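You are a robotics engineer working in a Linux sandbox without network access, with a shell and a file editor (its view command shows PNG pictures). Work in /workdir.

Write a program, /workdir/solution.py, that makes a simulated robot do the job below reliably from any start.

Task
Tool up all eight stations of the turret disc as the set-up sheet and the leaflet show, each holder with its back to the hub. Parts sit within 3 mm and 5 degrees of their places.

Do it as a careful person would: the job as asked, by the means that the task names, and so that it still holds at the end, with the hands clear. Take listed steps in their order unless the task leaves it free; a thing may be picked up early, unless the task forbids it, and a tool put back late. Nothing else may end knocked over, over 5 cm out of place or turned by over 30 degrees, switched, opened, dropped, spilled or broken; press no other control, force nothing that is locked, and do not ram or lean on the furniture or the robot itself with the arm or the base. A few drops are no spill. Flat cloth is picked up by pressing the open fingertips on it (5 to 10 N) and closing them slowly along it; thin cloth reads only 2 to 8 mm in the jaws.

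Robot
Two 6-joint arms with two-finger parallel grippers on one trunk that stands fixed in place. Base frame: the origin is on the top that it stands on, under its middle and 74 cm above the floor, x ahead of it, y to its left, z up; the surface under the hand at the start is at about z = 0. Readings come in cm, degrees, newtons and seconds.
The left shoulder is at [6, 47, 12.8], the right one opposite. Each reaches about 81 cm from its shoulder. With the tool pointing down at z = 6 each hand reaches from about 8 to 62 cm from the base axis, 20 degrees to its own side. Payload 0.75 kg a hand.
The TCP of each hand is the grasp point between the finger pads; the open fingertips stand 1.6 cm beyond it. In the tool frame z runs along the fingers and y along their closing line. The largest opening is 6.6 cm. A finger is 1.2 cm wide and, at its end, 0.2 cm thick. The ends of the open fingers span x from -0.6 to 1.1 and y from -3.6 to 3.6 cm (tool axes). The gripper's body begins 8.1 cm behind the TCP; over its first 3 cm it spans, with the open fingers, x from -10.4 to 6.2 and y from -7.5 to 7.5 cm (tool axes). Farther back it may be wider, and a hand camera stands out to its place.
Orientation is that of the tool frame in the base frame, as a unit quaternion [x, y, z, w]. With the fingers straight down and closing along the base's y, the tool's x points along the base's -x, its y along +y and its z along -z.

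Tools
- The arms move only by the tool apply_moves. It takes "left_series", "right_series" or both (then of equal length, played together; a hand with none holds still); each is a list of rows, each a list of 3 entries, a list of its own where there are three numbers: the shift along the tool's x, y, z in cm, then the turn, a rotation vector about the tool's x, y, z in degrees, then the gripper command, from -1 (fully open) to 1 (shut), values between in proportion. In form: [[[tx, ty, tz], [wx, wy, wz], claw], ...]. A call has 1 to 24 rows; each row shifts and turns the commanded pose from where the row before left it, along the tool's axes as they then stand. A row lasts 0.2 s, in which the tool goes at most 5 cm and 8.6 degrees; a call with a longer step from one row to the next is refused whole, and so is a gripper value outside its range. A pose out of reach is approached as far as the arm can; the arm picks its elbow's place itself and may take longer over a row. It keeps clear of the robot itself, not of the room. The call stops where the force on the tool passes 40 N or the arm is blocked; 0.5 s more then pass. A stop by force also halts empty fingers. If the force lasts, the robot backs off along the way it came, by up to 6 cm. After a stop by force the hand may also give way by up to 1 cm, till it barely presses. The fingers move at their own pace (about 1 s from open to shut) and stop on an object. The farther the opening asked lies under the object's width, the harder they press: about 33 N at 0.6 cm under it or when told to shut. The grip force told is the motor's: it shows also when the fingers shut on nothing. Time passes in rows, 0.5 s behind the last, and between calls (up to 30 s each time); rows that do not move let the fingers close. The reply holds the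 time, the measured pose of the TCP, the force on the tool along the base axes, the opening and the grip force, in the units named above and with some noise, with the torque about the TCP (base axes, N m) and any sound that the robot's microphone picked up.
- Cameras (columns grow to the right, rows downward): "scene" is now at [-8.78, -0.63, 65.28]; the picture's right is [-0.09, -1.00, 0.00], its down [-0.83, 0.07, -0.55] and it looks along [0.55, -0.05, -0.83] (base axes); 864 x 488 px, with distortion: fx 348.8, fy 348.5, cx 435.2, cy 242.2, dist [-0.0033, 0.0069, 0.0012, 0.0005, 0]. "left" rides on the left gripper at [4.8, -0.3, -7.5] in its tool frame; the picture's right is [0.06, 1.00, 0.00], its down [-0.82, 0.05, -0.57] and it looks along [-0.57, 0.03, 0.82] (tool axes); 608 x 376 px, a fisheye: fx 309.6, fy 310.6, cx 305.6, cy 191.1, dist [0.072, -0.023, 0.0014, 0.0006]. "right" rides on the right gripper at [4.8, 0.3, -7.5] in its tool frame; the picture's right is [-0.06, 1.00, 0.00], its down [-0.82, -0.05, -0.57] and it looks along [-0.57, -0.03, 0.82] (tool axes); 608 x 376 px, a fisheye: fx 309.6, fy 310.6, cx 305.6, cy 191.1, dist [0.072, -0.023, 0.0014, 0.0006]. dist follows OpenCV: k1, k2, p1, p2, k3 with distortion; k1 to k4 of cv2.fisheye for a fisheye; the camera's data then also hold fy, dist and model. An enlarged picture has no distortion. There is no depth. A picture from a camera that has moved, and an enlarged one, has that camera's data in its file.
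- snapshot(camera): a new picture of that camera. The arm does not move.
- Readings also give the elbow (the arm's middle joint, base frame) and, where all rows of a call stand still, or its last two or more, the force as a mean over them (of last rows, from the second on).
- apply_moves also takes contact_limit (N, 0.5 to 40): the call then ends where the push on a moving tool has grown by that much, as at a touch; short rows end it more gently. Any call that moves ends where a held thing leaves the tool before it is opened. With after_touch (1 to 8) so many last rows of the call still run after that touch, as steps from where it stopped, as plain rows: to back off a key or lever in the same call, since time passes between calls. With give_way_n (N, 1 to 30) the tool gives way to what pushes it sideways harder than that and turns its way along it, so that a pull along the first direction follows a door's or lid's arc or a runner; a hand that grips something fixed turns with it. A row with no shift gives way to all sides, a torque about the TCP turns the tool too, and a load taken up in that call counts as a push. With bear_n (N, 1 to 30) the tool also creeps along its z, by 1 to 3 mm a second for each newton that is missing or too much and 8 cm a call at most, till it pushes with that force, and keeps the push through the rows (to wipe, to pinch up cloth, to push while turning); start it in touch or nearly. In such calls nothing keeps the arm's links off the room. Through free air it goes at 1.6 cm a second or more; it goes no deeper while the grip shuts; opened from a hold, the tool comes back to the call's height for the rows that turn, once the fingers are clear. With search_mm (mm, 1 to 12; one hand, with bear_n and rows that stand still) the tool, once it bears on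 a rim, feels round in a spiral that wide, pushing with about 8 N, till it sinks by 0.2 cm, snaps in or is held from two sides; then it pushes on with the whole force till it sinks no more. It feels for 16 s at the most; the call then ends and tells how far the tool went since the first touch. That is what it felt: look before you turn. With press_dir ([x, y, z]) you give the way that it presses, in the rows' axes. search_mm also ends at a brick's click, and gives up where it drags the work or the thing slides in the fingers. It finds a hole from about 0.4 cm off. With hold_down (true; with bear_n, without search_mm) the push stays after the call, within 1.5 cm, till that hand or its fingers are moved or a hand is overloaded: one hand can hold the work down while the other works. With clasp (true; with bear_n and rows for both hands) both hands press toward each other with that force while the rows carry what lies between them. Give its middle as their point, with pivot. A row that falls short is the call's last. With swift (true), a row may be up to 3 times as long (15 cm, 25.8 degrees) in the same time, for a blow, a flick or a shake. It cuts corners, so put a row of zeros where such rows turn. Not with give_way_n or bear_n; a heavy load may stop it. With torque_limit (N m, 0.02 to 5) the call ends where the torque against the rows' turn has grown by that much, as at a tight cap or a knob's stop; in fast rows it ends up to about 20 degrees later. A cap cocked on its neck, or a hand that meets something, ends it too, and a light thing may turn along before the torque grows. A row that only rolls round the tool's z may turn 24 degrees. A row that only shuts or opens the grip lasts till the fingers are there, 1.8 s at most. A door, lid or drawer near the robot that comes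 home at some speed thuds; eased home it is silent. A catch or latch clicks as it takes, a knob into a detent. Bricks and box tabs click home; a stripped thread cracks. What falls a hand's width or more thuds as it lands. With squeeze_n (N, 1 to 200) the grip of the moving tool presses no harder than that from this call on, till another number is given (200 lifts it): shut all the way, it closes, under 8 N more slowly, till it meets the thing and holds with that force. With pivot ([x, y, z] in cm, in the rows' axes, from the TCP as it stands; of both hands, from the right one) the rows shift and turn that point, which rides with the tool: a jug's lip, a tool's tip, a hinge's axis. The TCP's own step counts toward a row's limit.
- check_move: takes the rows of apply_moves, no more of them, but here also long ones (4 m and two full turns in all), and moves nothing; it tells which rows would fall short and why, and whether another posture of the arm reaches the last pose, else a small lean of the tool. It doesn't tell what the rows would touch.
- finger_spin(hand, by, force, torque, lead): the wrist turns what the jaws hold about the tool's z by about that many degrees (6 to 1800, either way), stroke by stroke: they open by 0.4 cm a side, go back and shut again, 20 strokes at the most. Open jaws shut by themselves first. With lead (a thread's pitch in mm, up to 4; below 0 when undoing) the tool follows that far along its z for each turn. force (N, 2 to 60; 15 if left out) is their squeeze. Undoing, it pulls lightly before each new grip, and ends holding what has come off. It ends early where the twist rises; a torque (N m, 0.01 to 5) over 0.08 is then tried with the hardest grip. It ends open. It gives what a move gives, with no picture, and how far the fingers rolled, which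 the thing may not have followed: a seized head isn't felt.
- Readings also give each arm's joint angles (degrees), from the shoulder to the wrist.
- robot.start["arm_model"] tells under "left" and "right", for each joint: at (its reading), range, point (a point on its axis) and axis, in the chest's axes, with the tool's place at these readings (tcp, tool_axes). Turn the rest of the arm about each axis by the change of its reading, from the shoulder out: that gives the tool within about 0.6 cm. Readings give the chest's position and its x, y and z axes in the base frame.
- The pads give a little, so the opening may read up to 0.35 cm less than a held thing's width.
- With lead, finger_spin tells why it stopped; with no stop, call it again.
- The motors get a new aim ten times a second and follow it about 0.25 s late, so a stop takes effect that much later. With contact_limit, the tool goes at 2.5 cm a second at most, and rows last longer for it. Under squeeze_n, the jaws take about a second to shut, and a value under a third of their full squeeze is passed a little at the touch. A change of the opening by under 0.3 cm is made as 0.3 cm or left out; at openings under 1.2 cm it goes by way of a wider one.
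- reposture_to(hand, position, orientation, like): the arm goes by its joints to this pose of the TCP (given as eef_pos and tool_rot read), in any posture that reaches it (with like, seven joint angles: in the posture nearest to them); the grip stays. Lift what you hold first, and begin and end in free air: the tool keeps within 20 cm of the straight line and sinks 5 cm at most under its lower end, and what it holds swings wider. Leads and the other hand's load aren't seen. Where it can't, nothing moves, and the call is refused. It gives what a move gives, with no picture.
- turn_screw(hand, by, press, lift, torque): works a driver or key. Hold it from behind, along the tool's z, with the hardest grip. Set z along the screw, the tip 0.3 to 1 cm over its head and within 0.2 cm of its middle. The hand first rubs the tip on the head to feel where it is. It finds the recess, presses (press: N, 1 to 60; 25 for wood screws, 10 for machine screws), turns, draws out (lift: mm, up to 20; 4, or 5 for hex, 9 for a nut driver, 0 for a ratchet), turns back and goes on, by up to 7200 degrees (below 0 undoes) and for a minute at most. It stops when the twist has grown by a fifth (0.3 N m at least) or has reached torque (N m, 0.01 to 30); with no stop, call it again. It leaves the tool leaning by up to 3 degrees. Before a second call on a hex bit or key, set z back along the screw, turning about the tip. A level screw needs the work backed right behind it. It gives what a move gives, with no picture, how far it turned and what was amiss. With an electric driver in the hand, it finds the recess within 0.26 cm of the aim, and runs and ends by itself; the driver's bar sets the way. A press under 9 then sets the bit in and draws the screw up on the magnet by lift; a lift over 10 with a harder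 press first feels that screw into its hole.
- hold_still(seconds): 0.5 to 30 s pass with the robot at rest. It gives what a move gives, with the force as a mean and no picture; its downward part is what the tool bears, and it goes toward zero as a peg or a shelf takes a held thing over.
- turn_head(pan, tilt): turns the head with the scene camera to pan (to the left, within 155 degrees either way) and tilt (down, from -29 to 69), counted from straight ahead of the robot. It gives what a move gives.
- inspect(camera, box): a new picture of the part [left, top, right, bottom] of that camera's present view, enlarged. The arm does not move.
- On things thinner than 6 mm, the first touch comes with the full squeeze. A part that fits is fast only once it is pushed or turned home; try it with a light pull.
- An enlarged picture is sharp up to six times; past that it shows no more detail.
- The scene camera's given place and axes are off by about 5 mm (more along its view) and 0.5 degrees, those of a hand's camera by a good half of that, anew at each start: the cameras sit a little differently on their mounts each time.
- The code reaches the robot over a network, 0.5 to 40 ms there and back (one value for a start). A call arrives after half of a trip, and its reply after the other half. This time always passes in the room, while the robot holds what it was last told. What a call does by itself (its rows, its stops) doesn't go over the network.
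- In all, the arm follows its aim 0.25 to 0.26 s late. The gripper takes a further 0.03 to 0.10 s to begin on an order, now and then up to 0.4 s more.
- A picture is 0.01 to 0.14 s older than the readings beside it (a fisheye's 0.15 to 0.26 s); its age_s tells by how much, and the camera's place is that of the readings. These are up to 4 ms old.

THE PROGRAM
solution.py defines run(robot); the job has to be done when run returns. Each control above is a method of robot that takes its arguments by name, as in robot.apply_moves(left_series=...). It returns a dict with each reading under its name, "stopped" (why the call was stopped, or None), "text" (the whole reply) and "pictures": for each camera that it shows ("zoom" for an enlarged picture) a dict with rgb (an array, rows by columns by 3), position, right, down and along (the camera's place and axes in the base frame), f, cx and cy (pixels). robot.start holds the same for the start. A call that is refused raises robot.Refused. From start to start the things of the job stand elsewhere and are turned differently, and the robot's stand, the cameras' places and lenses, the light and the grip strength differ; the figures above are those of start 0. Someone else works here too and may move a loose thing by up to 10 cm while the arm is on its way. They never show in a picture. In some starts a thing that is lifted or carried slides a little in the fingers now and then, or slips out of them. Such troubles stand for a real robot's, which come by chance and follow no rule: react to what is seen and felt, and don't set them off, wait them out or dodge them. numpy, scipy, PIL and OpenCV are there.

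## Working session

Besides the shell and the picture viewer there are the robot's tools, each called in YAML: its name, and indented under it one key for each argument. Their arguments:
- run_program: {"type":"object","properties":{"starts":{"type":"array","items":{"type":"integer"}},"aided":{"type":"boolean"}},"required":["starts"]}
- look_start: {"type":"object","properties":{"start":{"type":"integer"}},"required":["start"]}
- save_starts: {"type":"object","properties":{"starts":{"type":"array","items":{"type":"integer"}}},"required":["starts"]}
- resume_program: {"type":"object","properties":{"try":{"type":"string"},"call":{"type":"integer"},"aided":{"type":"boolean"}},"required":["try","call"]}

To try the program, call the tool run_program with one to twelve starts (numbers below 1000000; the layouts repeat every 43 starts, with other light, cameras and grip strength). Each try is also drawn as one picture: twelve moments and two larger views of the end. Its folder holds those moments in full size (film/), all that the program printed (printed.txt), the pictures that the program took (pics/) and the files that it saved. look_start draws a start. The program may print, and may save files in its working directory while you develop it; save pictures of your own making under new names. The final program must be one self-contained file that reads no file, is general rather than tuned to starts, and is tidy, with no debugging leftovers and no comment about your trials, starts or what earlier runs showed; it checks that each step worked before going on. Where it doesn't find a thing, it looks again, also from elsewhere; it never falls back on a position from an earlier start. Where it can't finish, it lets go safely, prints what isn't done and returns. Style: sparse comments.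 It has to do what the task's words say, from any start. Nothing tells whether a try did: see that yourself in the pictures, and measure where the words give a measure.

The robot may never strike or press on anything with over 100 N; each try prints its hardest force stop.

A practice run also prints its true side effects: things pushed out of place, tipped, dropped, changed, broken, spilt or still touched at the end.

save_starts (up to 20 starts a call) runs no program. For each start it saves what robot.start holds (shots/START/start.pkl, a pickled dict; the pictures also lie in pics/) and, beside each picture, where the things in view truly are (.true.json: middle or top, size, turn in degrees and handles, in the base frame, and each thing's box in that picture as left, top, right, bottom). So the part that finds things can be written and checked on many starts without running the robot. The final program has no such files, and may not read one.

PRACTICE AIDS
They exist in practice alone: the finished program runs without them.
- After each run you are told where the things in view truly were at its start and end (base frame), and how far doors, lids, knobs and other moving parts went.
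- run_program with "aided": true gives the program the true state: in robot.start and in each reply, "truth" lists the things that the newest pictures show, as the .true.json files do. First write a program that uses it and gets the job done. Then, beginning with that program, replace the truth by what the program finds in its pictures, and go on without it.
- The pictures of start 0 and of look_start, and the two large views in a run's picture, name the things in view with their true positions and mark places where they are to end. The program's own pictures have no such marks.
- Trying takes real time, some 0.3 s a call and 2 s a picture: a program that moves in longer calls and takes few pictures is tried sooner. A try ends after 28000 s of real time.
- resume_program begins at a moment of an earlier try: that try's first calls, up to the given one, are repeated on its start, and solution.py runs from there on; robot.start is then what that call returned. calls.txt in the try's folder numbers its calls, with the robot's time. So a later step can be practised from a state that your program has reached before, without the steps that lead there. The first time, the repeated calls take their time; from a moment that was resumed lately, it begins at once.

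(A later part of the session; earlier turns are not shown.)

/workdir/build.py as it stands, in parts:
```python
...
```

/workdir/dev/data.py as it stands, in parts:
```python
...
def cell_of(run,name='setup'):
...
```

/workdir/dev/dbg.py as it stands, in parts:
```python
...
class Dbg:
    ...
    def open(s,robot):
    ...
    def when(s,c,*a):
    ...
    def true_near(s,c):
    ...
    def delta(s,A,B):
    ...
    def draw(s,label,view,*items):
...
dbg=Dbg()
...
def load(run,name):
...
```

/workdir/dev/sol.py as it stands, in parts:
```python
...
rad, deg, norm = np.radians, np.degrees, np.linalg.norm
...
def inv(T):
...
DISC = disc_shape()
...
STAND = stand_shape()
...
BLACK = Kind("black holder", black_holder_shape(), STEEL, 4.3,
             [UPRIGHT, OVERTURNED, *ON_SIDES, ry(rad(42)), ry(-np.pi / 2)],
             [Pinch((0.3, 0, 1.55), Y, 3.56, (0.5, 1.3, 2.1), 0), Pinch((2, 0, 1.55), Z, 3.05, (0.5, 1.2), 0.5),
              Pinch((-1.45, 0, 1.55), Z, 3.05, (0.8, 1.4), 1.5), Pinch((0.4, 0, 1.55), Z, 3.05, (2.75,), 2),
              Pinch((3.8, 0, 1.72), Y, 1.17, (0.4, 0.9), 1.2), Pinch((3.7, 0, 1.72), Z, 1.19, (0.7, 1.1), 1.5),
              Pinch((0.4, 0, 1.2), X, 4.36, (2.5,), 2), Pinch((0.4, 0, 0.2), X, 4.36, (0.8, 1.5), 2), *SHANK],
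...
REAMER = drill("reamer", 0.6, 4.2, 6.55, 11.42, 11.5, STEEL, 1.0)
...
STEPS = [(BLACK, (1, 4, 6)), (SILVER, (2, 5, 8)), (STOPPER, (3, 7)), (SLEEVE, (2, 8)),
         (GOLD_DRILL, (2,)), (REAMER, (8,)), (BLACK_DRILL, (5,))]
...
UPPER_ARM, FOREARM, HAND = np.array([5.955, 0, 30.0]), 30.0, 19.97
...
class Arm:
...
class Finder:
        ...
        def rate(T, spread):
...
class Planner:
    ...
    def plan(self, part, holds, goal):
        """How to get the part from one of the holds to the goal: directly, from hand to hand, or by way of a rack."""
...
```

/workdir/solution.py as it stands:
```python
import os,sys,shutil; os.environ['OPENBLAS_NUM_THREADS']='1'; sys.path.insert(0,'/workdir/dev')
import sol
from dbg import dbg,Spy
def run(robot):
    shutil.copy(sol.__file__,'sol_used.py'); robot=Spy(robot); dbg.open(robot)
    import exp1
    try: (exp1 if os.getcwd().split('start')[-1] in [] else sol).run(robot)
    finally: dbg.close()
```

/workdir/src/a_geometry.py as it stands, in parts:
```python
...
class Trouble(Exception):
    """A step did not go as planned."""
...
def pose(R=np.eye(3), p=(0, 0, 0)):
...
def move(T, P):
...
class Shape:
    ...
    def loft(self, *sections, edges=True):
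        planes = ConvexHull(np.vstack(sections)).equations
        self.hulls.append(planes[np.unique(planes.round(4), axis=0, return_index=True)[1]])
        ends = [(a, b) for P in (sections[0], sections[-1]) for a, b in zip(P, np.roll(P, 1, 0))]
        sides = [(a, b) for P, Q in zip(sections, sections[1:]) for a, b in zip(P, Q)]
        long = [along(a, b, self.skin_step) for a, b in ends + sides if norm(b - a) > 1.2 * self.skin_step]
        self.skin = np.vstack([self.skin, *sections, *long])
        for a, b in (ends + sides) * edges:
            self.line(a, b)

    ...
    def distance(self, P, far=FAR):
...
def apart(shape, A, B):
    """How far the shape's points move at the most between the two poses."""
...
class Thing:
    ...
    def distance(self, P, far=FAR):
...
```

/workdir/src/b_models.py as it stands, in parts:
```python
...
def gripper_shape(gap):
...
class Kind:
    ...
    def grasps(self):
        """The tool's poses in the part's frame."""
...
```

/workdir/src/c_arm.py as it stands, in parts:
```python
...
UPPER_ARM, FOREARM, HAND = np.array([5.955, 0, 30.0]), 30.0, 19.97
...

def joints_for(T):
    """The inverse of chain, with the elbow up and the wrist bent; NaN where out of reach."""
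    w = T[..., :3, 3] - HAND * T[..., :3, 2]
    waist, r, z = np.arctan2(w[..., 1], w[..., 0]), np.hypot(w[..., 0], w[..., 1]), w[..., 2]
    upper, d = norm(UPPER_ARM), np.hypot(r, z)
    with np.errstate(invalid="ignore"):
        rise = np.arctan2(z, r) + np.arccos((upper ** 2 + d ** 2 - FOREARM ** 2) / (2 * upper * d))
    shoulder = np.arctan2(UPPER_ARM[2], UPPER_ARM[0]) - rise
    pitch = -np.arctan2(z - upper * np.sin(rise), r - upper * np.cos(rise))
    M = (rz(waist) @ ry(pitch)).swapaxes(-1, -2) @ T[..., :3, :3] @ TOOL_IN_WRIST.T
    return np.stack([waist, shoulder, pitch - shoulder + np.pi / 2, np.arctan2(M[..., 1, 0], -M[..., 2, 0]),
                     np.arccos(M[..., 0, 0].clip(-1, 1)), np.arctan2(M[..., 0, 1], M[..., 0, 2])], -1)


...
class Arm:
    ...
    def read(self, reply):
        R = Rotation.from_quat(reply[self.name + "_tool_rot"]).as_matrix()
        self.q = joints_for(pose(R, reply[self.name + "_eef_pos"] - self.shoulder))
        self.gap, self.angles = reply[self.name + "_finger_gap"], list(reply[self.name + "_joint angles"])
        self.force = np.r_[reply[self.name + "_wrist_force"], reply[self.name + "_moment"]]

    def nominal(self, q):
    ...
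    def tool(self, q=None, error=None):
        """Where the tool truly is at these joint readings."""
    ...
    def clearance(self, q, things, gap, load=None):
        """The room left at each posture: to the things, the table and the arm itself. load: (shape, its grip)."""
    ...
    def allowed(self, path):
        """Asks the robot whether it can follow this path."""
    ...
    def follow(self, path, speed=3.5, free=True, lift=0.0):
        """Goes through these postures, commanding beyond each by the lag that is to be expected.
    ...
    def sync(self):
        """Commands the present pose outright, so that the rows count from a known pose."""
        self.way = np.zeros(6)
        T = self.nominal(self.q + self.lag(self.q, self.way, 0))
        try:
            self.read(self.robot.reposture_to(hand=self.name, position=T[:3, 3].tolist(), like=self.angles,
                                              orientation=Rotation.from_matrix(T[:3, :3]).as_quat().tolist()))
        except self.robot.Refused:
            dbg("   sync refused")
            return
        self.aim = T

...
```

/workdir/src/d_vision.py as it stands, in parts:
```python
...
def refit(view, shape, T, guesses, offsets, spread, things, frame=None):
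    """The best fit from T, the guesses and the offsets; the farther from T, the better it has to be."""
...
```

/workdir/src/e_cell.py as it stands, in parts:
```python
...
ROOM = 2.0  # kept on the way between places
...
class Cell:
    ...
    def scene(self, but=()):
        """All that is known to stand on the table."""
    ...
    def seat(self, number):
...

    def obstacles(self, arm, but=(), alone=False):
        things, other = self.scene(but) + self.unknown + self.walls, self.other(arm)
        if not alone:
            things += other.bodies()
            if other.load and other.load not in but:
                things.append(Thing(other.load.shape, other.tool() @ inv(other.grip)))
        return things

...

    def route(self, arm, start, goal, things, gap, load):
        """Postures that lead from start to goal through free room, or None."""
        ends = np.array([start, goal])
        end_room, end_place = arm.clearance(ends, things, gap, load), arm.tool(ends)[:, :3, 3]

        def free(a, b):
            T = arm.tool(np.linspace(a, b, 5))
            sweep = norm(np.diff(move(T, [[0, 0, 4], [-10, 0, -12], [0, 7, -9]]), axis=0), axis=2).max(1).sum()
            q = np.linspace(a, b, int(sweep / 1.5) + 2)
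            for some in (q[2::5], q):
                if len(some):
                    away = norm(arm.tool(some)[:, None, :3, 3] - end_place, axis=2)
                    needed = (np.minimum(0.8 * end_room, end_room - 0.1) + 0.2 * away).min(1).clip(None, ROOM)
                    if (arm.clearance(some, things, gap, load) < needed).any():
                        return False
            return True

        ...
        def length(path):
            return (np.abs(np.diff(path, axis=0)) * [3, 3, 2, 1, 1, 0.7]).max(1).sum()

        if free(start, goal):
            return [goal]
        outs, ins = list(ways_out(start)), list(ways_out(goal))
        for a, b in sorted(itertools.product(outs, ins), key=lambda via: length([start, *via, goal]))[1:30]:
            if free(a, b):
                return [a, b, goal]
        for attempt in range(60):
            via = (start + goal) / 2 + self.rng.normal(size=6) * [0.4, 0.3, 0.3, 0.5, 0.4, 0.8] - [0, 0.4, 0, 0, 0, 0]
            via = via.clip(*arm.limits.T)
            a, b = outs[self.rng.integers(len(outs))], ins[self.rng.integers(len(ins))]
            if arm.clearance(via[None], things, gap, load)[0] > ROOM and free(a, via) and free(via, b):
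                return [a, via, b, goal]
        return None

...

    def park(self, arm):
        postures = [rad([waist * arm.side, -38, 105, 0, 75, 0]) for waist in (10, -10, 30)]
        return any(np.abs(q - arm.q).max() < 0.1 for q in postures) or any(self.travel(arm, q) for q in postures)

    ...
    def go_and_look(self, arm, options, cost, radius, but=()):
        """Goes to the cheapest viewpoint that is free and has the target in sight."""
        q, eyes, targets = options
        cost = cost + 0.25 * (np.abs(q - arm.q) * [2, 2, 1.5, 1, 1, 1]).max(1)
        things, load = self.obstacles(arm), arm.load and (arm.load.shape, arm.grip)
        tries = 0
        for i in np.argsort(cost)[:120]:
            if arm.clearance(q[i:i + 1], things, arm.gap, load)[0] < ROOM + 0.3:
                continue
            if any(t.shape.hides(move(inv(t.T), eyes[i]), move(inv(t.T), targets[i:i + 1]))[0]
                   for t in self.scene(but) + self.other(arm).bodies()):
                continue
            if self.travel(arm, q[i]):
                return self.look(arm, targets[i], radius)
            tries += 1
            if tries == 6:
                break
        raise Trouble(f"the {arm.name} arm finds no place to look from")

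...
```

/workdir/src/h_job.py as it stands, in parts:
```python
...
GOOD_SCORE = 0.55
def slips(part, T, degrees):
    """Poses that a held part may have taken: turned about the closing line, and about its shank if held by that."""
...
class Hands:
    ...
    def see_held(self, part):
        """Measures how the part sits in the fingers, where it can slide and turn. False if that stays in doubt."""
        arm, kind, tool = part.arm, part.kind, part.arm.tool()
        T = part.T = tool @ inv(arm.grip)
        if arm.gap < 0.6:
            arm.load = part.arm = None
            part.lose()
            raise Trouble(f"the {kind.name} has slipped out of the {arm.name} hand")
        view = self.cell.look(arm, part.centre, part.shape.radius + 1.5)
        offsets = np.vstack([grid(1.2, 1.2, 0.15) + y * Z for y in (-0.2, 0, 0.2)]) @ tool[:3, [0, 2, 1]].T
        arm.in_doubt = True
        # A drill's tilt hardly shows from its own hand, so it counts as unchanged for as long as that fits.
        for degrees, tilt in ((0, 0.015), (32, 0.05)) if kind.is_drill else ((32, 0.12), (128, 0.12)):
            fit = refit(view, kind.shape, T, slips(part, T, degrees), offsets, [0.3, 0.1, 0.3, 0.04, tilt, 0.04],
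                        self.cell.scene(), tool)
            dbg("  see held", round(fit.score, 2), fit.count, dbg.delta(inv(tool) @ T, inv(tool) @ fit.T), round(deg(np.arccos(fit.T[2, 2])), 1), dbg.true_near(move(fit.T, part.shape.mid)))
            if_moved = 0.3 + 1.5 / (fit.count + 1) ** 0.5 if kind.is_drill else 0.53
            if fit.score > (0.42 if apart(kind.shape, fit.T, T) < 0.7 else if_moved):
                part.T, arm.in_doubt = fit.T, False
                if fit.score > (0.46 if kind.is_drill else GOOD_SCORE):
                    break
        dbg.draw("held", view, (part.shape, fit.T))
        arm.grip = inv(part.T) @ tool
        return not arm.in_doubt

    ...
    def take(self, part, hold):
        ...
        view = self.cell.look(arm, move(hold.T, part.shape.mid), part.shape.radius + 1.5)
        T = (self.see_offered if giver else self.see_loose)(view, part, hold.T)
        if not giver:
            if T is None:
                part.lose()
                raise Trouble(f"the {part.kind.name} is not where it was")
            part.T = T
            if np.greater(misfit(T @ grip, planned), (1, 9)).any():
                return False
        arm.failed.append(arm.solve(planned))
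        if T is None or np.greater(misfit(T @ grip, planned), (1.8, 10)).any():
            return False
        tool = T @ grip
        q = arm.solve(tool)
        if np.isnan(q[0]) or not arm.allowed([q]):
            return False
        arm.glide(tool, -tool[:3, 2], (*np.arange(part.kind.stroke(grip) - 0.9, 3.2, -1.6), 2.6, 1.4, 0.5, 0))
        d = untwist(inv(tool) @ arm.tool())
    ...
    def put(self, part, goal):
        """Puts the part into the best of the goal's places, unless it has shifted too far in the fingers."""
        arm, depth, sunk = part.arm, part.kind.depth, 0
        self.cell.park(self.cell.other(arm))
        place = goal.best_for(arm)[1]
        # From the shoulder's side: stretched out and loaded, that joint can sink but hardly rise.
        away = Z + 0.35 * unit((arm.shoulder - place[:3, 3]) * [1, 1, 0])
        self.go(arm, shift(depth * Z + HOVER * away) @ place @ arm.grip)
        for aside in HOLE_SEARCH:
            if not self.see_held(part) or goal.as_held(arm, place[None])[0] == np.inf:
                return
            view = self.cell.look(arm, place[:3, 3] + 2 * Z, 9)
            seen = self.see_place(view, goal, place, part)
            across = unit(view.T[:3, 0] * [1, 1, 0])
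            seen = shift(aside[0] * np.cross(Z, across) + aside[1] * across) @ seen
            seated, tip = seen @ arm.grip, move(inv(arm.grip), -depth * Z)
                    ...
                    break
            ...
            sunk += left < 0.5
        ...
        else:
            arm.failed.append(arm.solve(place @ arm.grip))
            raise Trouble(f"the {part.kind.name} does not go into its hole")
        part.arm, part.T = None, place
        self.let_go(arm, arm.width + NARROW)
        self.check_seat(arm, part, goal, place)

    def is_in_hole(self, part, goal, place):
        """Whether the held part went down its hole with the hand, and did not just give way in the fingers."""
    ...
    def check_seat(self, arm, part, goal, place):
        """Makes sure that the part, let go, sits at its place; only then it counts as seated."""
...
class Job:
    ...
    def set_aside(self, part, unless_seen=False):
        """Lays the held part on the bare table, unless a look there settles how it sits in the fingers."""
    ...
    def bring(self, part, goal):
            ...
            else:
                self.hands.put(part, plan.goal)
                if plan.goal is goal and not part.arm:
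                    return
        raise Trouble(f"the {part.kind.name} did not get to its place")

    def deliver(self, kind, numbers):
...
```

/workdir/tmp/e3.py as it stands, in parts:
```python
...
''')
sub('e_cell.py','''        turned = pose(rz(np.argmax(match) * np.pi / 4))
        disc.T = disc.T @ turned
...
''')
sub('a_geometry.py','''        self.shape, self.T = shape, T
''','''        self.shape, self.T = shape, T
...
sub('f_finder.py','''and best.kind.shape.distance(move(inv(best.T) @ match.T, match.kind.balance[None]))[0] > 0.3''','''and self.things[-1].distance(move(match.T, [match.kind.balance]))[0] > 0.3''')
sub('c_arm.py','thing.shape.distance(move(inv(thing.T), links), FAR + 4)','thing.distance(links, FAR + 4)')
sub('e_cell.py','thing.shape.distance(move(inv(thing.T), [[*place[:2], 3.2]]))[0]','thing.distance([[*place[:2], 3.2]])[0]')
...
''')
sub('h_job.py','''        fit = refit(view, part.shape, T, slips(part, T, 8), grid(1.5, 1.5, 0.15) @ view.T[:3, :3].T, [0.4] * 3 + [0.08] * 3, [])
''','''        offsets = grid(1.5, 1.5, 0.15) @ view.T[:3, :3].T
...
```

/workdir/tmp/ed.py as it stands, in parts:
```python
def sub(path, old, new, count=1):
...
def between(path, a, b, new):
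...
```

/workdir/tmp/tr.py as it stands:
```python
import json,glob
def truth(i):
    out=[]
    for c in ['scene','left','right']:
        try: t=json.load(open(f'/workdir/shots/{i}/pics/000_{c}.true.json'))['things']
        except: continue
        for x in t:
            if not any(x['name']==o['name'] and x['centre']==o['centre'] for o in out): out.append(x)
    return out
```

```bash
cd /workdir/dev; cat > t_x.py <<'EOF'
from data import *
import pickle
for n in sorted(map(int,[p.split('/')[-2] for p in glob.glob('../shots/*/start.pkl')])):
    s=pickle.load(open(f'../shots/{n}/start.pkl','rb'))
    class R: start=s
    o=[]
    for name in('left','right'):
        a=Arm(R,name); w=pose(Rotation.from_quat(s[name+'_tool_rot']).as_matrix(),s[name+'_eef_pos']-a.shoulder); d=norm(move(w,[0,0,-HAND]))
        o+=[np.round(s[name+'_joint angles']).astype(int),round(d,1)]
        if n==63: print(s[name+'_eef_pos'],s[name+'_tool_rot'],s[name+'_elbow'],deg(a.q),a.shoulder)
    if n==63 or max(o[1],o[3])>55: print(n,*o)
EOF
python3 t_x.py; ../tmp/lg 031_start69 '.' 170 | awk -F'[][ ]' '{t=$2+0; if((t>790&&t<838)) print}'
```

```text
2 [ 62  27   0  44   0 110  61] 58.1 [ 49  -4   0  74   0 111  49] 51.9
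4 [ 54  26   0  50   0 104  53] 57.0 [50  5  0 81  0 95 50] 49.8
8 [ 63  40   0  26   0 115  63] 60.1 [ 36 -10   0  84   0 106  36] 48.7
9 [ 54  29   0  45   0 107  54] 57.9 [50  5  0 81  0 95 50] 49.6
10 [ 62  28   0  42   0 111  62] 58.4 [ 49   0   0  76   0 105  49] 51.1
13 [ 50   6   0  72   0 103  50] 52.3 [ 61  24   0  46   0 111  61] 57.8
14 [ 55  39   0  28   0 114  55] 59.9 [ 49  -5   0  81   0 104  49] 49.7
17 [ 55  39   0  27   0 114  55] 60.0 [28 -4  0 86  0 99 28] 48.2
19 [ 61  18   0  54   0 108  60] 56.4 [50  8  0 78  0 96 50] 50.7
20 [39  1  0 85  0 94 39] 48.4 [ 63  32   0  40   0 109  62] 58.7
22 [ 52  21   0  54   0 106  52] 56.5 [ 50   4   0  71   0 106  49] 52.5
23 [50  8  0 77  0 96 50] 50.7 [ 55  36   0  34   0 112  55] 59.4
24 [ 54  30   0  44   0 107  54] 58.1 [ 0 -4  0 93  0 92  0] 45.8
25 [ 60  16   0  58   0 106  60] 55.5 [ 52  16   0  61   0 104  52] 54.9
27 [ 54  27   0  49   0 105  53] 57.3 [52 16  0 66  0 99 51] 53.7
28 [ 63  34   0  37   0 110  62] 59.0 [39  1  0 86  0 94 39] 48.0
29 [ 50   4   0  71   0 106  49] 52.6 [ 61  19   0  55   0 107  60] 56.2
30 [ 53  23   0  51   0 108  52] 57.0 [50  3  0 83  0 94 49] 49.1
31 [ 54  30   0  44   0 107  54] 58.1 [50  6  0 80  0 95 50] 50.1
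32 [50  4  0 82  0 95 50] 49.4 [ 53  26   0  51   0 104  53] 56.9
33 [ 62  31   0  42   0 108  62] 58.5 [38 -1  0 84  0 98 38] 48.6
36 [ 63  37   0  27   0 118  62] 60.0 [20  4  0 83  0 95 20] 49.2
37 [50  8  0 77  0 96 50] 50.8 [ 51  15   0  60   0 106  51] 55.1
38 [ 54  27   0  49   0 105  53] 57.3 [50  7  0 78  0 96 50] 50.6
39 [ 64  42   0  21   0 117  63] 60.4 [ 29 -10   0  91   0 100  29] 46.4
40 [ 55  32   0  39   0 109  54] 58.8 [40  3  0 83  0 95 39] 48.9
41 [ 56  44   0  19   0 119  55] 60.5 [ 50   5   0  72   0 104  50] 52.2
44 [ 53  23   0  55   0 103  53] 56.2 [50  6  0 79  0 95 50] 50.3
45 [ 54  30   0  44   0 107  54] 58.2 [ 37  -6   0  80   0 106  37] 49.8
46 [ 55  38   0  29   0 114  55] 59.9 [ 30  -4   0  84   0 101  30] 48.7
47 [ 53  21   0  58   0 102  52] 55.5 [52 16  0 66  0 99 51] 53.8
[28.17, 21.46, 30.56] [0.001, 1.0, 0.005, -0.003] [9.3, 43.19, 43.02] [-49.1   -1.77  77.15   0.12 105.27 -48.95] [ 5.99 47.   12.79]
[28.93, -2.33, 25.65] [-0.002, 1.0, -0.016, -0.008] [17.92, -23.89, 28.91] [62.83   nan   nan   nan   nan   nan] [  5.99 -47.    12.79]
63 [ 49  -2   0  77   0 105  49] 50.8 [ 63  47   0   9   0 126  63] 60.6
88 [ 64  46   0  15   0 120  63] 60.5 [ 49  -2   0  77   0 105  49] 50.8
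130 [ 53  24   0  53   0 104  53] 56.6 [ 50   8   0  72   0 102  50] 52.3
[792 c644 p113] slide 16 5 [-0.17 -0.18 0.43] [-0.31 -0.21 -0.05] [3.8 13. 8.9]
[792 c644 p113] push (0, 0) 0.23
[792 c645 p114] see held 0.71 84 d[-0.01 0.01 -0.][-0. -1.2 -0.] 1.2 true brass [30.0, 16.7, 10.2] y167.0 t2
[792 c646 p115] see place 0.73 73 d[-0.03 0.14 -0.01][0.1 -0.3 -0.]
[792 c646 p115] see host 0.47 115 d[-0.04 -0.07 -0.03][-0. 0. 0.5]
[792 c646 p115] in hole 0.36 1.0
[798 c652 p116] see place 0.74 88 d[-0.05 0.1 0.06][-0. -0.3 0.1]
[798 c652 p116] see host 0.55 133 d[0.01 -0.04 -0.03][0.1 -0.2 -0.2]
[798 c652 p116] seat 0.66 119 d[0. 0.01 0.04][-0.2 0.1 0.] true brass [30.1, 16.8, 9.9] y167.0 t0
[798 c652 p116] costs [2] [[0.9]]
[798 c652 p116] PLAN gold drill 2 at [30.3 -24.1 4.3], ln 1, yaw -0 cost 0.9 right w1.2 lean15 c0.3
[807 c656 p117] see loose 0.49 78 8.8 d[0.02 0.1 0.05][-0.4 -0.2 -0.] true gold [30.5, -24.0, 4.3] y-90.0 t0
[808 c658 p117] glide 3.6 [0.06 -0.01 0.05] [-0.17 -0.05 -0.21]
[810 c659 p117] glide 2.6 [-0.17 0.02 0.09] [-0.31 0.06 0.24]
[811 c660 p117] glide 1.4 [0. -0.13 0.03] [0.09 0.02 -0.19]
[812 c661 p117] glide 0.5 [0.01 0.1 -0.06] [0.19 0.07 0.18]
[813 c662 p117] glide 0 [-0.1 0.02 0.04] [0.01 0.01 -0.17]
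[814 c663 p117] grip 1.2 1.11 [0.08 -0.04 -0.06] [0.04 0.01 0.16] d[-0.06 -0.02 0.02][-0.2 -0.2 -0.2] [-0.2 0.3 4.2 -0.03 0.12 -0.08]
[815 c664 p117] slide 0 1 [0.08 -0.03 -3.52] [0.07 -0.18 -0.16] [0.3 0.5 -6.1]
[816 c665 p117] slide 0 1 [0.06 0.06 -2.8] [-0.15 0.23 0.21] [0.3 0.1 -6.5]
[818 c666 p117] slide 0 1 [0.05 0.04 -2.06] [-0.05 0.14 0.01] [0. 0.5 -6.6]
[819 c667 p117] slide 0 1 [0.07 -0.01 -1.34] [-0.05 0.01 0.31] [1.3 0.2 -6.1]
[820 c668 p117] slide 0 1 [0.08 -0.07 -0.63] [-0.18 0.01 0.21] [0.7 1.6 -6.4]
[821 c669 p117] slide 0 1 [0.04 -0.09 -0.01] [-0.07 -0.05 0.05] [1.4 1.1 -5.6]
[822 c671 p118] see held 0.42 69 d[0.06 0.03 0.01][-0.3 0.1 0.1] 0.9 true gold [30.6, -24.0, 8.9] y-90.0 t0
[822 c671 p118] see held 0.56 62 d[-0.16 0.01 1.][-0.2 16. 0.] 15.1 true gold [30.6, -24.0, 8.9] y-90.0 t0
[822 c671 p118] PLAN gold drill 2 at [30.8 -24.3 8.1], ln 15, yaw -120 cost 0.7 right
[827 c674 p119] see held 0.47 63 d[0.06 0. -0.04][0.2 0.1 -0.3] 0.8 true gold [29.6, 1.8, 17.7] y0.0 t14
[827 c675 p120] see place 0.67 196 d[-0.06 0.11 0.02][-0. -0.1 -0.1]
[827 c675 p120] see host 0.56 124 d[0.03 0. -0.01][-0. -0. 0.]
[827 c675 p120] see host 0.72 91 d[0.01 -0.03 -0.02][0. -0. -0.]
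[828 c676 p120] glide 1 [0. -0.08 -0.03] [-0.24 -0.2 -0.17]
[829 c677 p120] glide 0.65 [0.1 0.14 0.24] [0.45 -0.23 -0.04]
[830 c678 p120] glide 0.3 [-0.09 0.05 -0.04] [0.19 0.17 0.11]
[831 c679 p120] glide 0 [0.13 0.06 0.15] [0.21 -0.18 -0.22]
[832 c680 p120] glide 0.6 [0.05 0.04 0.29] [0.1 -0.04 0.25]
[833 c681 p120] glide 0.3 [-0.09 -0.03 -0.1] [-0.08 0.19 -0.36]
[834 c682 p120] glide 0 [-0.09 -0.06 -0.08] [-0.22 0.04 0.41]
[835 c683 p120] glide 0.6 [0.05 -0.03 -0.01] [-0.19 -0.06 -0.05]
[836 c684 p120] glide 0.3 [0.06 -0.02 -0.15] [0.18 -0.06 -0.3]
[837 c685 p120] glide 0 [-0.07 0.01 0.08] [-0.05 0.03 0.26]
```

```bash
cd /workdir/dev; cat t_o2.py replay.py; ls ../runs/031_start69/ov | tail -40 | tr '\n' ' '; grep -h "see held" ../runs/03[01]_start*/log.txt | grep "true gold" | awk '{for(i=1;i<=NF;i++) if($i=="held") print $(i+1),$(i+2)}' | sort | tr '\n' ';'
```

```text
from replay import *
import sys,sol
ims=[]
for a in sys.argv[3:]:
    run,kind,label,idx=a.split(':'); sh=getattr(sol,kind); sh=getattr(sh,'shape',sh)
    ims+=[overlay(v,(sh,Ts[0]),size=int(sys.argv[2])) for c,v,Ts in views(run,(label,)) if str(v.index) in idx.split(',')]
sys.path.insert(0,'../tmp'); from mont import mont
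mont(ims,'../tmp/o.png',int(sys.argv[1]))
from data import *
import pickle
def views(run,labels):
    run='../runs/'+run; cell,=load(run,'setup'); files=sorted(glob.glob(f"{run}/pics/*zoom.png"),key=lambda f:int(f.split("/")[-1].split("_")[0]))
    for r in pickle.load(open(run+'/rec.pkl','rb')):
        if r[0]=='view' and r[1] in labels:
            _,label,index,name,q,gap,T,f,c,grain,Ts=r[:11]; arm=cell.arms[name=='right']; arm.gap=gap; arm.q=q
            v=View(dict(rgb=cv2.imread(files[index-1])[:,:,::-1].copy(),f=f,cx=c[0],cy=c[1]),arm,10); v.grain=grain; v.index=index; v.label=label
            v.kinds=r[11] if len(r)>11 else None
            yield cell,v,Ts
def overlay(v,*items,size=400):
    k=size/v.size.max(); im=cv2.resize(v.rgb[:,:,::-1],None,fx=k,fy=k,interpolation=cv2.INTER_AREA)
    for (shape,T),c in zip(items,((0,255,0),(0,255,255),(255,0,255))):
        for p in v.edges(shape,T)[1]: cv2.circle(im,tuple(int(x) for x in ((p+.5)*k-.5).round()),1,c,-1)
    cv2.putText(im,str(v.index),(3,14),0,0.5,(0,255,255),1)
    return im
120_place.png 121_held.png 122_held.png 123_held.png 128_loose.png 129_held.png 130_held.png 131_offered.png 132_held.png 133_held.png 134_host.png 134_place.png 135_held.png 136_host.png 136_place.png 137_host.png 137_place.png 137_seat.png 138_loose.png 139_held.png 140_held.png 141_host.png 141_place.png 142_held.png 143_host.png 143_place.png 144_host.png 144_place.png 144_seat.png 145_loose.png 146_held.png 147_held.png 148_host.png 148_place.png 149_held.png 150_host.png 150_place.png 151_host.png 151_place.png 151_seat.png 0.37 64;0.39 77;0.41 71;0.42 69;0.45 68;0.46 34;0.47 63;0.47 81;0.48 65;0.49 81;0.5 21;0.5 65;0.51 23;0.51 65;0.51 67;0.53 36;0.54 21;0.54 22;0.54 62;0.55 22;0.56 62;0.56 64;0.58 68;0.59 63;0.59 69;0.6 22;0.61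 68;0.61 68;0.62 20;0.62 30;0.63 63;0.65 20;0.65 22;0.65 65;0.65 67;0.65 67;0.65 68;0.65 68;0.65 68;0.67 68;0.68 19;0.68 62;0.68 65;0.68 66;0.68 66;0.68 67;0.68 80;0.69 65;0.69 65;0.72 64;
```

```bash
cd /workdir/dev; sed -i "s/cell,=load(run,'setup')/cell=load(run,'setup')[0]/" replay.py; OPENBLAS_NUM_THREADS=1 python3 t_o2.py 3 380 031_start69:GOLD_DRILL:held:118,119,121
```

```text
(no output)
```

View /workdir/tmp/o.png

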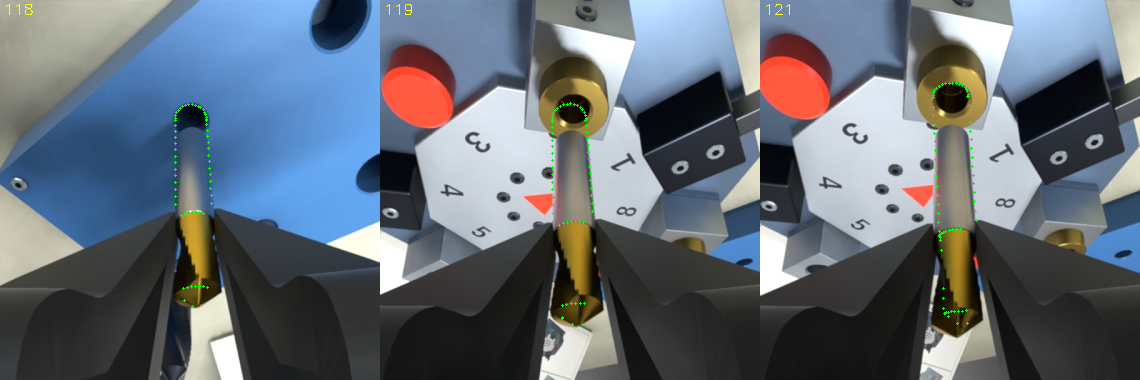

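```bash
cd /workdir/tmp; cat > e4.py <<'EOF'
from ed import *
sub('c_arm.py','''def joints_for(T):
    """The inverse of chain, with the elbow up and the wrist bent; NaN where out of reach."""''','''def joints_for(T, longest=np.inf):
    """The inverse of chain, with the elbow up and the wrist bent; NaN where out of reach."""''')
sub('c_arm.py','upper, d = norm(UPPER_ARM), np.hypot(r, z)','upper, d = norm(UPPER_ARM), np.minimum(np.hypot(r, z), longest)')
sub('c_arm.py','''joints_for(pose(R, reply[self.name + "_eef_pos"] - self.shoulder))''','''joints_for(pose(R, reply[self.name + "_eef_pos"] - self.shoulder), norm(UPPER_ARM) + FOREARM - 1e-6)''')
sub('c_arm.py','''        """Commands the present pose outright, so that the rows count from a known pose."""
        self.way = np.zeros(6)
        T = self.nominal(self.q + self.lag(self.q, self.way, 0))
        try:
            self.read(self.robot.reposture_to(hand=self.name, position=T[:3, 3].tolist(), like=self.angles,
''','''        """Commands the present pose outright, so that the rows count from a known pose. A straight elbow is bent."""
        self.way, bend = np.zeros(6), max(rad(27) - self.q[2], 0)
        T = self.nominal(self.q + self.lag(self.q, self.way, 0) + bend * np.array([0, -0.5, 1, 0, -0.5, 0]))
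        like = (self.angles + deg(bend) * np.array([0, -0.5, 0, 1, 0, -0.5, 0])).tolist()
        try:
            self.read(self.robot.reposture_to(hand=self.name, position=T[:3, 3].tolist(), like=like,
''')
between('h_job.py',"        # A drill's tilt hardly","        dbg.draw(\"held\"",'''        # A drill's tilt hardly shows from its own hand, so it counts as unchanged.
        for degrees, tilt in [(0, 0.015)] if kind.is_drill else [(32, 0.12), (128, 0.12)]:
            fit = refit(view, kind.shape, T, slips(part, T, degrees), offsets, [0.3, 0.1, 0.3, 0.04, tilt, 0.04],
                        self.cell.scene(), tool)
            dbg("  see held", round(fit.score, 2), fit.count, dbg.delta(inv(tool) @ T, inv(tool) @ fit.T), round(deg(np.arccos(fit.T[2, 2])), 1), dbg.true_near(move(fit.T, part.shape.mid)))
            if_still, if_moved = (0.35, 0.3 + 1.5 / (fit.count + 1) ** 0.5) if kind.is_drill else (0.42, 0.53)
            if fit.score > (if_still if apart(kind.shape, fit.T, T) < 0.7 else if_moved):
                part.T, arm.in_doubt = fit.T, False
                if fit.score > GOOD_SCORE:
                    break
''')
sub('h_job.py','''        """Puts the part into the best of the goal's places, unless it has shifted too far in the fingers."""''','''        """Puts the part into the best of the goal's places, unless it has shifted too far in the fingers.

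        False if it does not go in.
        """''')
sub('h_job.py','''place[None])[0] == np.inf:
                return
''','''place[None])[0] == np.inf:
                return True
''')
sub('h_job.py','''            raise Trouble(f"the {part.kind.name} does not go into its hole")
''','''            return False
''')
sub('h_job.py','''        self.check_seat(arm, part, goal, place)
''','''        self.check_seat(arm, part, goal, place)
        return True
''')
sub('h_job.py','''            else:
                self.hands.put(part, plan.goal)
                if plan.goal is goal and not part.arm:
                    return
''','''            elif not self.hands.put(part, plan.goal):
                self.set_aside(part)
            elif plan.goal is goal and not part.arm:
                return
''')
EOF
python3 e4.py; cd ..; python3 build.py lib; cd dev; cat > t_way.py <<'EOF'
from data import *
import time
def seat_all(cell,upto=13):
    n=0
    for kind,numbers in STEPS:
        for k in numbers:
            if n<upto:
                p=next(p for p in cell.parts if p.kind is kind and not p.station); p.T=cell.seat(k); p.station=k; cell.stacks[k].append(p)
            n+=1
PARK=rad([-10,-38,105,0,75,0])
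def case(run,upto,a,b,gap,left=PARK*[-1,1,1,1,1,1]):
    cell=cell_of(run); seat_all(cell,upto); arm=cell.arms[1]; cell.arms[0].q=left; cell.unknown=[]
    a,b=rad(a),rad(b); things=cell.obstacles(arm); names={id(v):k for k,v in cell.fixed.items()}
    for q in (a,b):
        r={names.get(id(t),getattr(getattr(t,'kind',None),'name','other')):round(float(arm.clearance(q[None],[t],gap)[0]),2) for t in things}
        print('  ',arm.tool(q)[:3,3].round(1),arm.tool(q)[:3,2].round(2),round(arm.clearance(q[None],[],gap)[0],2),{k:v for k,v in r.items() if v<2})
    t=time.time(); p=cell.route(arm,a,b,things,gap,None); print(run,None if p is None else deg(np.array(p)).round(),round(time.time()-t,1))
if __name__=='__main__':
    case('031_start59',13,[46,33,75,64,40,94],[-10,-38,105,0,75,0],2.7)
    case('031_start59',12,[74,29,71,0,34,-4],[-9,-5,150,75,62,39],2.0)
    case('031_start69',11,[71,32,65,-9,39,22],[1,32,90,44,103,42],2.0)
EOF
OPENBLAS_NUM_THREADS=1 python3 t_way.py; ../tmp/lg 031_start69 'PLAN\|no way' 200 | tail -22
```

```text
   [40.9  6.2 16.3] [ 0.01  0.87 -0.49] 3.0 {'black drill': 1.04}
   [ 31.3 -51.2  35.8] [ 0.59 -0.09 -0.8 ] 3.0 {}
031_start59 None 0.5
   [23.5 13.9 17.4] [ 0.19  0.68 -0.7 ] 3.0 {'gold drill': 1.98, 'reamer': 0.26}
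   [ 30.8 -33.4   8.8] [ 0.22  0.84 -0.49] 3.0 {'black drill': 0.85}
031_start59 [[ 74.  29.  71.   0.  34.  -4.]
 [ 38. -34. 130.   7.  80.  31.]
 [-23. -11. 148.  62.  74.  44.]
 [ -9.  -5. 150.  75.  62.  39.]] 0.3
   [28.5 13.7 16.8] [ 0.34  0.61 -0.72] 3.0 {}
   [ 40.1 -33.    8.8] [-0.61  0.61 -0.5 ] 3.0 {'right stand': 1.07, 'black drill': 0.87}
031_start69 None 0.5
[897 c736 p127] PLAN gold drill 2 at [16.6 -27.4 0.6], ln 90, yaw -47 cost 6.4 right w1.2 lean0 c2.7 > left w1.2 lean48 c0.0
[913 c749 p129] PLAN gold drill 2 at [16.5 -27.5 5.1], ln 90, yaw 43 cost 3.7 right > left w1.2 lean47 c0.0
[944 c775 p132] PLAN gold drill 2 at [12.3 -3.8 12.3], ln 55, yaw 14 cost 0.5 left
[971 c800 p137] PLAN reamer 8 at [37.3 -24.1 6.1], ln 0, yaw 0 cost 4.0 right w1.2 lean45 c1.0
[980 c802 p137] no way right True [-10. -38. 105. 0. 75. -1.] [55. 30. 83. -29. 98. 138.]
[980 c802 p137] TROUBLE the right arm finds no way
[982 c804 p137] PLAN reamer 8 at [37.3 -24.1 6.1], ln 0, yaw 0 cost 4.0 right w1.2 lean45 c1.0
[982 c804 p137] no way right True [-10. -38. 105. 0. 75. -0.] [58. 23. 94. -34. 88. 132.]
[982 c804 p137] TROUBLE the right arm finds no way
[988 c806 p137] PLAN reamer 8 at [37.3 -24.1 6.1], ln 0, yaw 0 cost 4.0 right w1.2 lean45 c1.0
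[988 c806 p137] no way right True [-11. -38. 105. 0. 75. -1.] [61. 16. 105. -40. 78. 126.]
[988 c806 p137] TROUBLE the right arm finds no way
[995 c808 p137] PLAN reamer 8 at [37.3 -24.1 6.1], ln 0, yaw 0 cost 4.0 right w1.2 lean45 c1.0
[995 c808 p137] no way right True [-11. -38. 105. 1. 75. -1.] [62. 9. 116. -46. 67. 121.]
[995 c808 p137] TROUBLE the right arm finds no way
[1002 c810 p137] PLAN reamer 8 at [37.3 -24.1 6.1], ln 0, yaw 0 cost 4.3 right w1.2 lean45 c1.3
[1027 c830 p139] PLAN reamer 8 at [37.3 -23.6 10.7], ln 1, yaw -90 cost 3.1 right
[1059 c862 p144] PLAN black drill 5 at [37.3 -30.1 5.6], ln 0, yaw 0 cost 3.2 right w2.0 lean60 c0.9
[1059 c862 p144] no way right True [71. 32. 65. -9. 39. 22.] [1. 32. 90. 44. 103. 42.]
[1059 c862 p144] TROUBLE the right arm finds no way
[1068 c865 p144] PLAN black drill 5 at [37.3 -30.1 5.6], ln 0, yaw 0 cost 3.2 right w2.0 lean60 c0.9
[1097 c884 p146] PLAN black drill 5 at [37.2 -30.1 10.], ln 0, yaw 30 cost 2.2 right
```

```bash
cd /workdir/tmp; cat > e5.py <<'EOF'
from ed import *
sub('e_cell.py','''    def route(self, arm, start, goal, things, gap, load):
        """Postures that lead from start to goal through free room, or None."""
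        ends = np.array([start, goal])
''','''    def route(self, arm, goal, load, room, widening):
        """Postures that lead to the goal, or None. Away from both ends the room kept widens at that rate."""
        start, things, gap = arm.q, self.obstacles(arm), arm.gap
        ends = np.array([start, goal])
''')
sub('e_cell.py','+ 0.2 * away).min(1).clip(None, ROOM)','+ widening * away).min(1).clip(None, room)')
between('e_cell.py','        for attempt in range(60):\n            via','    def park(','''        trees = [[start, q] for q in outs], [[goal, q] for q in ins]
        for side in (0, 1) * 120:
            branch = trees[side][self.rng.integers(len(trees[side]))]
            step = self.rng.normal(size=6) * [0.4, 0.3, 0.3, 0.5, 0.4, 0.8] - [0, 0.3, 0, 0, 0, 0]
            via = (branch[-1] + self.rng.uniform(0.2, 1) * step).clip(*arm.limits.T)
            if free(branch[-1], via):
                trees[side].append(branch + [via])
                rest = min(trees[1 - side], key=lambda path: length([via, *path[::-1]]))
                if free(via, rest[-1]):
                    return (branch + [via] + rest[::-1])[::1 - 2 * side][1:]
        return None

    def travel(self, arm, goal, creep=True):
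        """Goes to that posture, if there is a way. creep: a narrow one will do too, taken slowly."""
        load = arm.load and (arm.load.shape, arm.grip)
        for room, widening, speed in [(ROOM, 0.2, 3.0 if load else 4.0)] + creep * [(1.3, 0.03, 1.5)]:
            path = self.route(arm, goal, load, room, widening)
            if path is not None and arm.allowed(path):
                dbg.when(speed < 2 or len(path) > 3, "   narrow way", arm.name, len(path), speed)
                arm.follow(path, speed)
                return True
        dbg("   no way", arm.name, path is None, deg(arm.q).round(), deg(goal).round())
        return False

''')
sub('e_cell.py','if self.travel(arm, q[i]):','if self.travel(arm, q[i], creep=tries > 3):')
sub('e_cell.py','''    def obstacles(self, arm, but=(), alone=False):''','''    def obstacles(self, arm, but=(), alone=False):
        """What the arm has to keep clear of; alone: as if the other arm were away."""''')
EOF
python3 e5.py; cd ..; python3 build.py lib; cd dev; python3 - <<'EOF'
s=open('t_way.py').read()
s=s.replace("    t=time.time(); p=cell.route(arm,a,b,things,gap,None); print(run,None if p is None else deg(np.array(p)).round(),round(time.time()-t,1))","""    arm.q,arm.gap=a,gap
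    for args in ((ROOM,.2),(1.3,.03)):
        o=[]
        for k in range(4):
            t=time.time(); p=cell.route(arm,b,None,*args); o.append((p and len(p),round(time.time()-t,1)))
        print(run,args,o)""")
s+="""    case('031_start69',11,[-10,-38,105,0,75,0],[55,30,83,-29,98,138],2.0)
    case('031_start69',11,[-10,-38,105,0,75,0],[62,9,116,-46,67,121],2.0)
    case('029_start3',11,[51,24,67,10,100,-141],[25,-8,121,-14,61,79],2.0)
"""
open('t_way.py','w').write(s)
EOF
OPENBLAS_NUM_THREADS=1 python3 t_way.py
```

```text
   [40.9  6.2 16.3] [ 0.01  0.87 -0.49] 3.0 {'black drill': 1.04}
   [ 31.3 -51.2  35.8] [ 0.59 -0.09 -0.8 ] 3.0 {}
031_start59 (2.0, 0.2) [(4, 1.1), (4, 0.9), (4, 0.5), (4, 0.7)]
031_start59 (1.3, 0.03) [(1, 0.0), (1, 0.0), (1, 0.0), (1, 0.0)]
   [23.5 13.9 17.4] [ 0.19  0.68 -0.7 ] 3.0 {'gold drill': 1.98, 'reamer': 0.26}
   [ 30.8 -33.4   8.8] [ 0.22  0.84 -0.49] 3.0 {'black drill': 0.85}
031_start59 (2.0, 0.2) [(7, 0.8), (8, 0.5), (6, 0.2), (None, 1.5)]
031_start59 (1.3, 0.03) [(3, 0.1), (3, 0.1), (3, 0.1), (3, 0.1)]
   [28.5 13.7 16.8] [ 0.34  0.61 -0.72] 3.0 {}
   [ 40.1 -33.    8.8] [-0.61  0.61 -0.5 ] 3.0 {'right stand': 1.07, 'black drill': 0.87}
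031_start69 (2.0, 0.2) [(6, 0.2), (5, 0.2), (5, 0.1), (5, 0.4)]
031_start69 (1.3, 0.03) [(6, 0.2), (4, 0.1), (5, 0.2), (6, 0.2)]
   [ 31.5 -52.1  35.8] [ 0.59 -0.15 -0.8 ] 3.0 {}
   [ 36.4 -20.8   9.6] [ 0.19 -0.68 -0.71] 3.0 {'reamer': 0.31}
031_start69 (2.0, 0.2) [(4, 0.2), (4, 0.3), (5, 0.4), (4, 0.1)]
031_start69 (1.3, 0.03) [(4, 0.1), (4, 0.1), (4, 0.2), (4, 0.1)]
   [ 31.5 -52.1  35.8] [ 0.59 -0.15 -0.8 ] 3.0 {}
   [ 34.1 -22.4   9.9] [ 0.61 -0.35 -0.71] 3.0 {'reamer': 0.22}
031_start69 (2.0, 0.2) [(4, 0.1), (4, 0.1), (4, 0.2), (4, 0.2)]
031_start69 (1.3, 0.03) [(3, 0.1), (3, 0.1), (3, 0.1), (3, 0.1)]
   [ 30.8 -11.5  18. ] [-0.25 -0.08 -0.97] 3.0 {'gold drill': 1.26}
   [ 36.  -38.1  12.3] [ 0.18 -0.18 -0.97] 3.0 {'reamer': 0.15}
029_start3 (2.0, 0.2) [(None, 1.3), (None, 1.3), (None, 1.4), (None, 1.3)]
029_start3 (1.3, 0.03) [(3, 0.1), (3, 0.1), (3, 0.1), (3, 0.1)]
```

```bash
cd /workdir/dev; cat > t_x.py <<'EOF'
from t_way import *
cell=cell_of('031_start69'); seat_all(cell,11); arm=cell.arms[1]
p=[p for p in cell.parts if p.kind is REAMER][0]
T=arm.tool(rad([55,30,83,-29,98,138])); print(p.T, inv(T)@p.T)
g=gripper_shape(2.0); P=move(inv(T)@p.T,p.shape.skin); d=g.distance(P); print(P[d.argmin()],d.min())
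d=p.distance(move(T,g.skin)); print(g.skin[d.argmin()],d.min())
EOF
python3 t_x.py
```

```text
[[  1.    -0.    -0.    37.26]
 [  0.     1.    -0.   -24.08]
 [  0.     0.     1.     4.59]
 [  0.     0.     0.     1.  ]] [[-0.19  0.68 -0.71  1.13]
 [ 0.97  0.26 -0.   -0.  ]
 [ 0.18 -0.68 -0.71  6.02]
 [ 0.    0.    0.    1.  ]]
[-1.36 -0.01  2.72] 1.1234406232833862
[-1.52  1.   -1.37] 0.31089115142822266
```

```bash
cd /workdir/tmp; cat > e6.py <<'EOF'
from ed import *
sub('a_geometry.py','''        planes = ConvexHull(np.vstack(sections)).equations
''','''        corners, ways = np.vstack(sections), np.vstack([np.eye(3), -np.eye(3)])
        planes = np.vstack([ConvexHull(corners).equations, np.c_[ways, -(corners @ ways.T).max(0)]])
''')
EOF
python3 e6.py; cd ..; python3 build.py lib; cd dev; python3 t_x.py | tail -2; python3 - <<'EOF'
from data import *
import importlib.util
for n,s in [('grip',gripper_shape(2.0)),('disc',DISC),('black',BLACK.shape),('reamer',REAMER.shape),('stand',STAND)]: print(n,s.normals.shape,[len(h) for h in s.hulls])
for k,_ in STEPS: print(k.name,len(k.grasps.grips))
EOF
```

```text
[-1.36 -0.01  2.72] 1.1234406232833862
[-0.58 -1.    1.6 ] 1.5536293983459473
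grip (18, 6, 3) [18, 18, 6, 6, 6, 6]
disc (10, 4, 3) [10, 10, 6, 6]
black (14, 4, 3) [6, 6, 10, 14]
reamer (18, 3, 3) [14, 14, 18]
stand (8, 1, 3) [8]
black holder 671
silver holder 701
red stopper 106
brass sleeve 104
gold drill 156
reamer 320
black drill 284
```

```bash
cd /workdir; python3 build.py; tmp/lg 031_start53 'PLAN\|TROUBLE\|found\|see [lho][oef][olf]\|grip' 170 | awk -F'[][ ]' '{t=$2+0; if((t>960&&t<1050)) print}'; tmp/lg 031_start45 'PLAN\|push\|slide\|see host\|see place\|see held\|glide 0 ' 150 | awk -F'[][ ]' '{t=$2+0; if((t>770&&t<815)) print}'
```

```text
[964 c756 p127] PLAN black drill 5 at [38.5 -39.4 5.7], ln 1, yaw 0 cost 1.3 right w2.0 lean29 c0.5
[974 c760 p128] see loose 0.58 127 27.0 d[-0.23 0.13 -0.02][-0. 0.1 -0.] true thick [37.5, -40.0, 5.7] y-90.0 t0
[983 c768 p128] grip 2.0 1.83 [0. -0.04 -0.07] [0.15 0.06 -0.17] d[0.05 0.01 0.06][0.1 -0.2 0.1] [7.5 0.5 0.7 0.04 0.2 0.04]
[990 c775 p129] see held 0.62 128 d[0.02 0. -0.04][-0.1 0. 0.] 0.4 true thick [37.5, -40.0, 10.3] y-90.0 t0
[990 c775 p129] PLAN black drill 5 at [38.3 -39.3 10.4], ln 0, yaw 60 cost 0.8 right
[993 c777 p129] TROUBLE the right arm stopped: stopped in row 10 (right hand): the held thing left the tool; the commanded pose is now the measured one
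[1004 c793 p133] found black drill 54 at [49.5 -30.3 0.9], ln 90, yaw 24
[1004 c793 p133] PLAN black drill 5 at [49.5 -30.3 0.9], ln 90, yaw 24 cost 6.1 right w2.0 lean0 c1.9 > left w2.0 lean43 c0.4
[1018 c797 p134] see loose 0.54 154 25.7 d[-0.09 -0.03 0.17][-0. 0. -0.] true thick [48.6, -31.1, 1.0] y-67.0 t90
[1025 c804 p134] grip 2.0 1.92 [0.05 0.06 -0.08] [-0.03 -0.07 0.08] d[-0.07 0. 0.01][-0. -0.2 0.2] [0.7 -0.3 5. 0.04 0.09 -0.05]
[1028 c806 p135] see held 0.63 109 d[-0.23 -0.01 0.17][-0. 0.1 0.4] 89.9 true thick [48.6, -31.0, 5.4] y-67.0 t91
[1028 c806 p135] PLAN black drill 5 at [49.6 -30.1 5.3], ln 90, yaw -67 cost 4.3 right > left w2.0 lean43 c0.5
[1038 c812 p136] see held 0.47 105 d[-0.1 0. 0.1][0.1 0.2 -0.2] 35.6 true thick [17.0, 7.2, 14.8] y-40.0 t39
[1046 c817 p137] see offered 0.56 149 d[0.09 -0.29 -0.13][-3. -0.8 0.2] true thick [17.1, 7.2, 14.9] y-40.0 t39
[772 c599 p108] slide 0 1 [-0.22 0.2 -1.6] [0.19 -0.17 0.54] [-1.9 1.1 -8.3]
[773 c600 p108] slide 0 1 [-0.09 0.13 -0.83] [0.2 -0.4 0.22] [1. 6.2 -7.5]
[774 c601 p108] slide 0 1 [-0.09 0.03 -0.12] [0.21 -0.34 0.06] [2.7 6.5 -7.4]
[775 c602 p108] slide 0 1 [-0.12 0.03 -0.03] [-0.22 -0.14 0.16] [0.8 0.6 -7.4]
[776 c604 p109] see held 0.7 80 d[0.08 -0.01 -0.15][0. -1.5 0.2] 1.2 true brass [14.5, 1.1, 6.6] y-122.0 t0
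[776 c604 p109] PLAN brass sleeve 8 at [14.4 0.9 6.7], ln 1, yaw -0 cost 4.5 right
[780 c607 p110] see held 0.67 80 d[-0.01 0. -0.01][-0. -0. 0.] 0.1 true brass [24.7, 11.4, 14.0] y-92.0 t1
[780 c608 p111] see place 0.75 33 d[0.09 0.09 0.07][0.1 -0.2 0.2]
[780 c608 p111] see host 0.57 203 d[-0. 0.01 0.01][-0.1 -0. -0.]
[784 c612 p111] glide 0 [0.04 0.01 -0.04] [-0. -0.09 -0.25]
[785 c613 p111] slide 0 1 [0.02 0.01 2.7] [0.46 0.11 -0.18] [3.3 -0.7 6.6]
[786 c614 p111] slide 4 1 [0.02 0. 2.68] [0.55 0.06 -0.23] [-6. -11.2 6.4]
[787 c615 p111] slide 8 1 [0.08 0.01 2.67] [0.39 0.67 0.5] [-5.6 -13.5 11.6]
[787 c615 p111] push (0, 0) 2.47
[788 c616 p111] slide 0 1 [-0.01 -0.03 -0.21] [-0.51 0.54 0.08] [3.9 4.9 -3.9]
[789 c617 p111] slide 4 1 [-0.08 0.1 0.71] [0.66 0.54 -0.] [2.6 3.3 -5.1]
[790 c619 p112] see held 0.7 80 d[-0.01 0. -0.][-0. -0.2 0.] 0.5 true brass [25.0, 11.7, 13.9] y-92.0 t1
[790 c620 p113] see place 0.71 34 d[0.08 0.09 0.07][0.1 -0.2 0.1]
[790 c620 p113] see host 0.56 201 d[0. 0.01 0.][-0.2 0. 0.1]
[794 c624 p113] glide 0 [0.08 0.22 0.2] [0.46 -0.39 0.1]
[797 c627 p113] glide 0 [0.14 0.05 0.05] [-0.04 -0.11 0.03]
[800 c630 p113] glide 0 [0.05 0.14 0.24] [0.42 -0.13 -0.23]
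[802 c631 p113] slide 0 1 [0.1 0.02 2.73] [0.21 -0.08 -0.08] [1.1 1.4 5.7]
[803 c632 p113] slide 0 1 [0.14 0.03 2.72] [0.43 0.34 -0.37] [1.3 -1.9 5.8]
[804 c633 p113] slide 4 1 [0.13 0.03 2.7] [0.34 0.39 -0.32] [0.9 -2.8 11.1]
[805 c634 p113] slide 8 1 [-0.03 -0.12 0.68] [-1.54 -0.4 0.33] [0.3 1.3 2.9]
[807 c635 p113] slide 4 5 [0.01 -0.06 0.58] [-0.09 -0.28 0.18] [7. 5.6 3.1]
[808 c636 p113] slide 8 5 [0.03 -0.06 0.57] [0.26 0.05 -0.07] [-5.2 -12.4 11.4]
[810 c637 p113] slide 12 5 [0.04 -0.06 0.55] [0.28 -0.02 0.07] [-6.4 -12.7 17.6]
[812 c638 p113] slide 16 5 [0.04 -0.04 0.56] [0.03 -0.06 0.18] [-7.9 -13.4 20.9]
[812 c638 p113] push (0, 0) 0.36
[812 c639 p114] see held 0.66 41 d[-0.02 0.01 -0.02][-0.2 -1.3 0.3] 1.3 true brass [25.2, 11.9, 10.2] y-92.0 t2
[812 c640 p115] see place 0.73 31 d[0.05 0.07 0.07][0.1 -0.2 0.1]
[812 c640 p115] see host 0.48 159 d[0. 0.02 -0.][-0. 0.1 -0.2]
```

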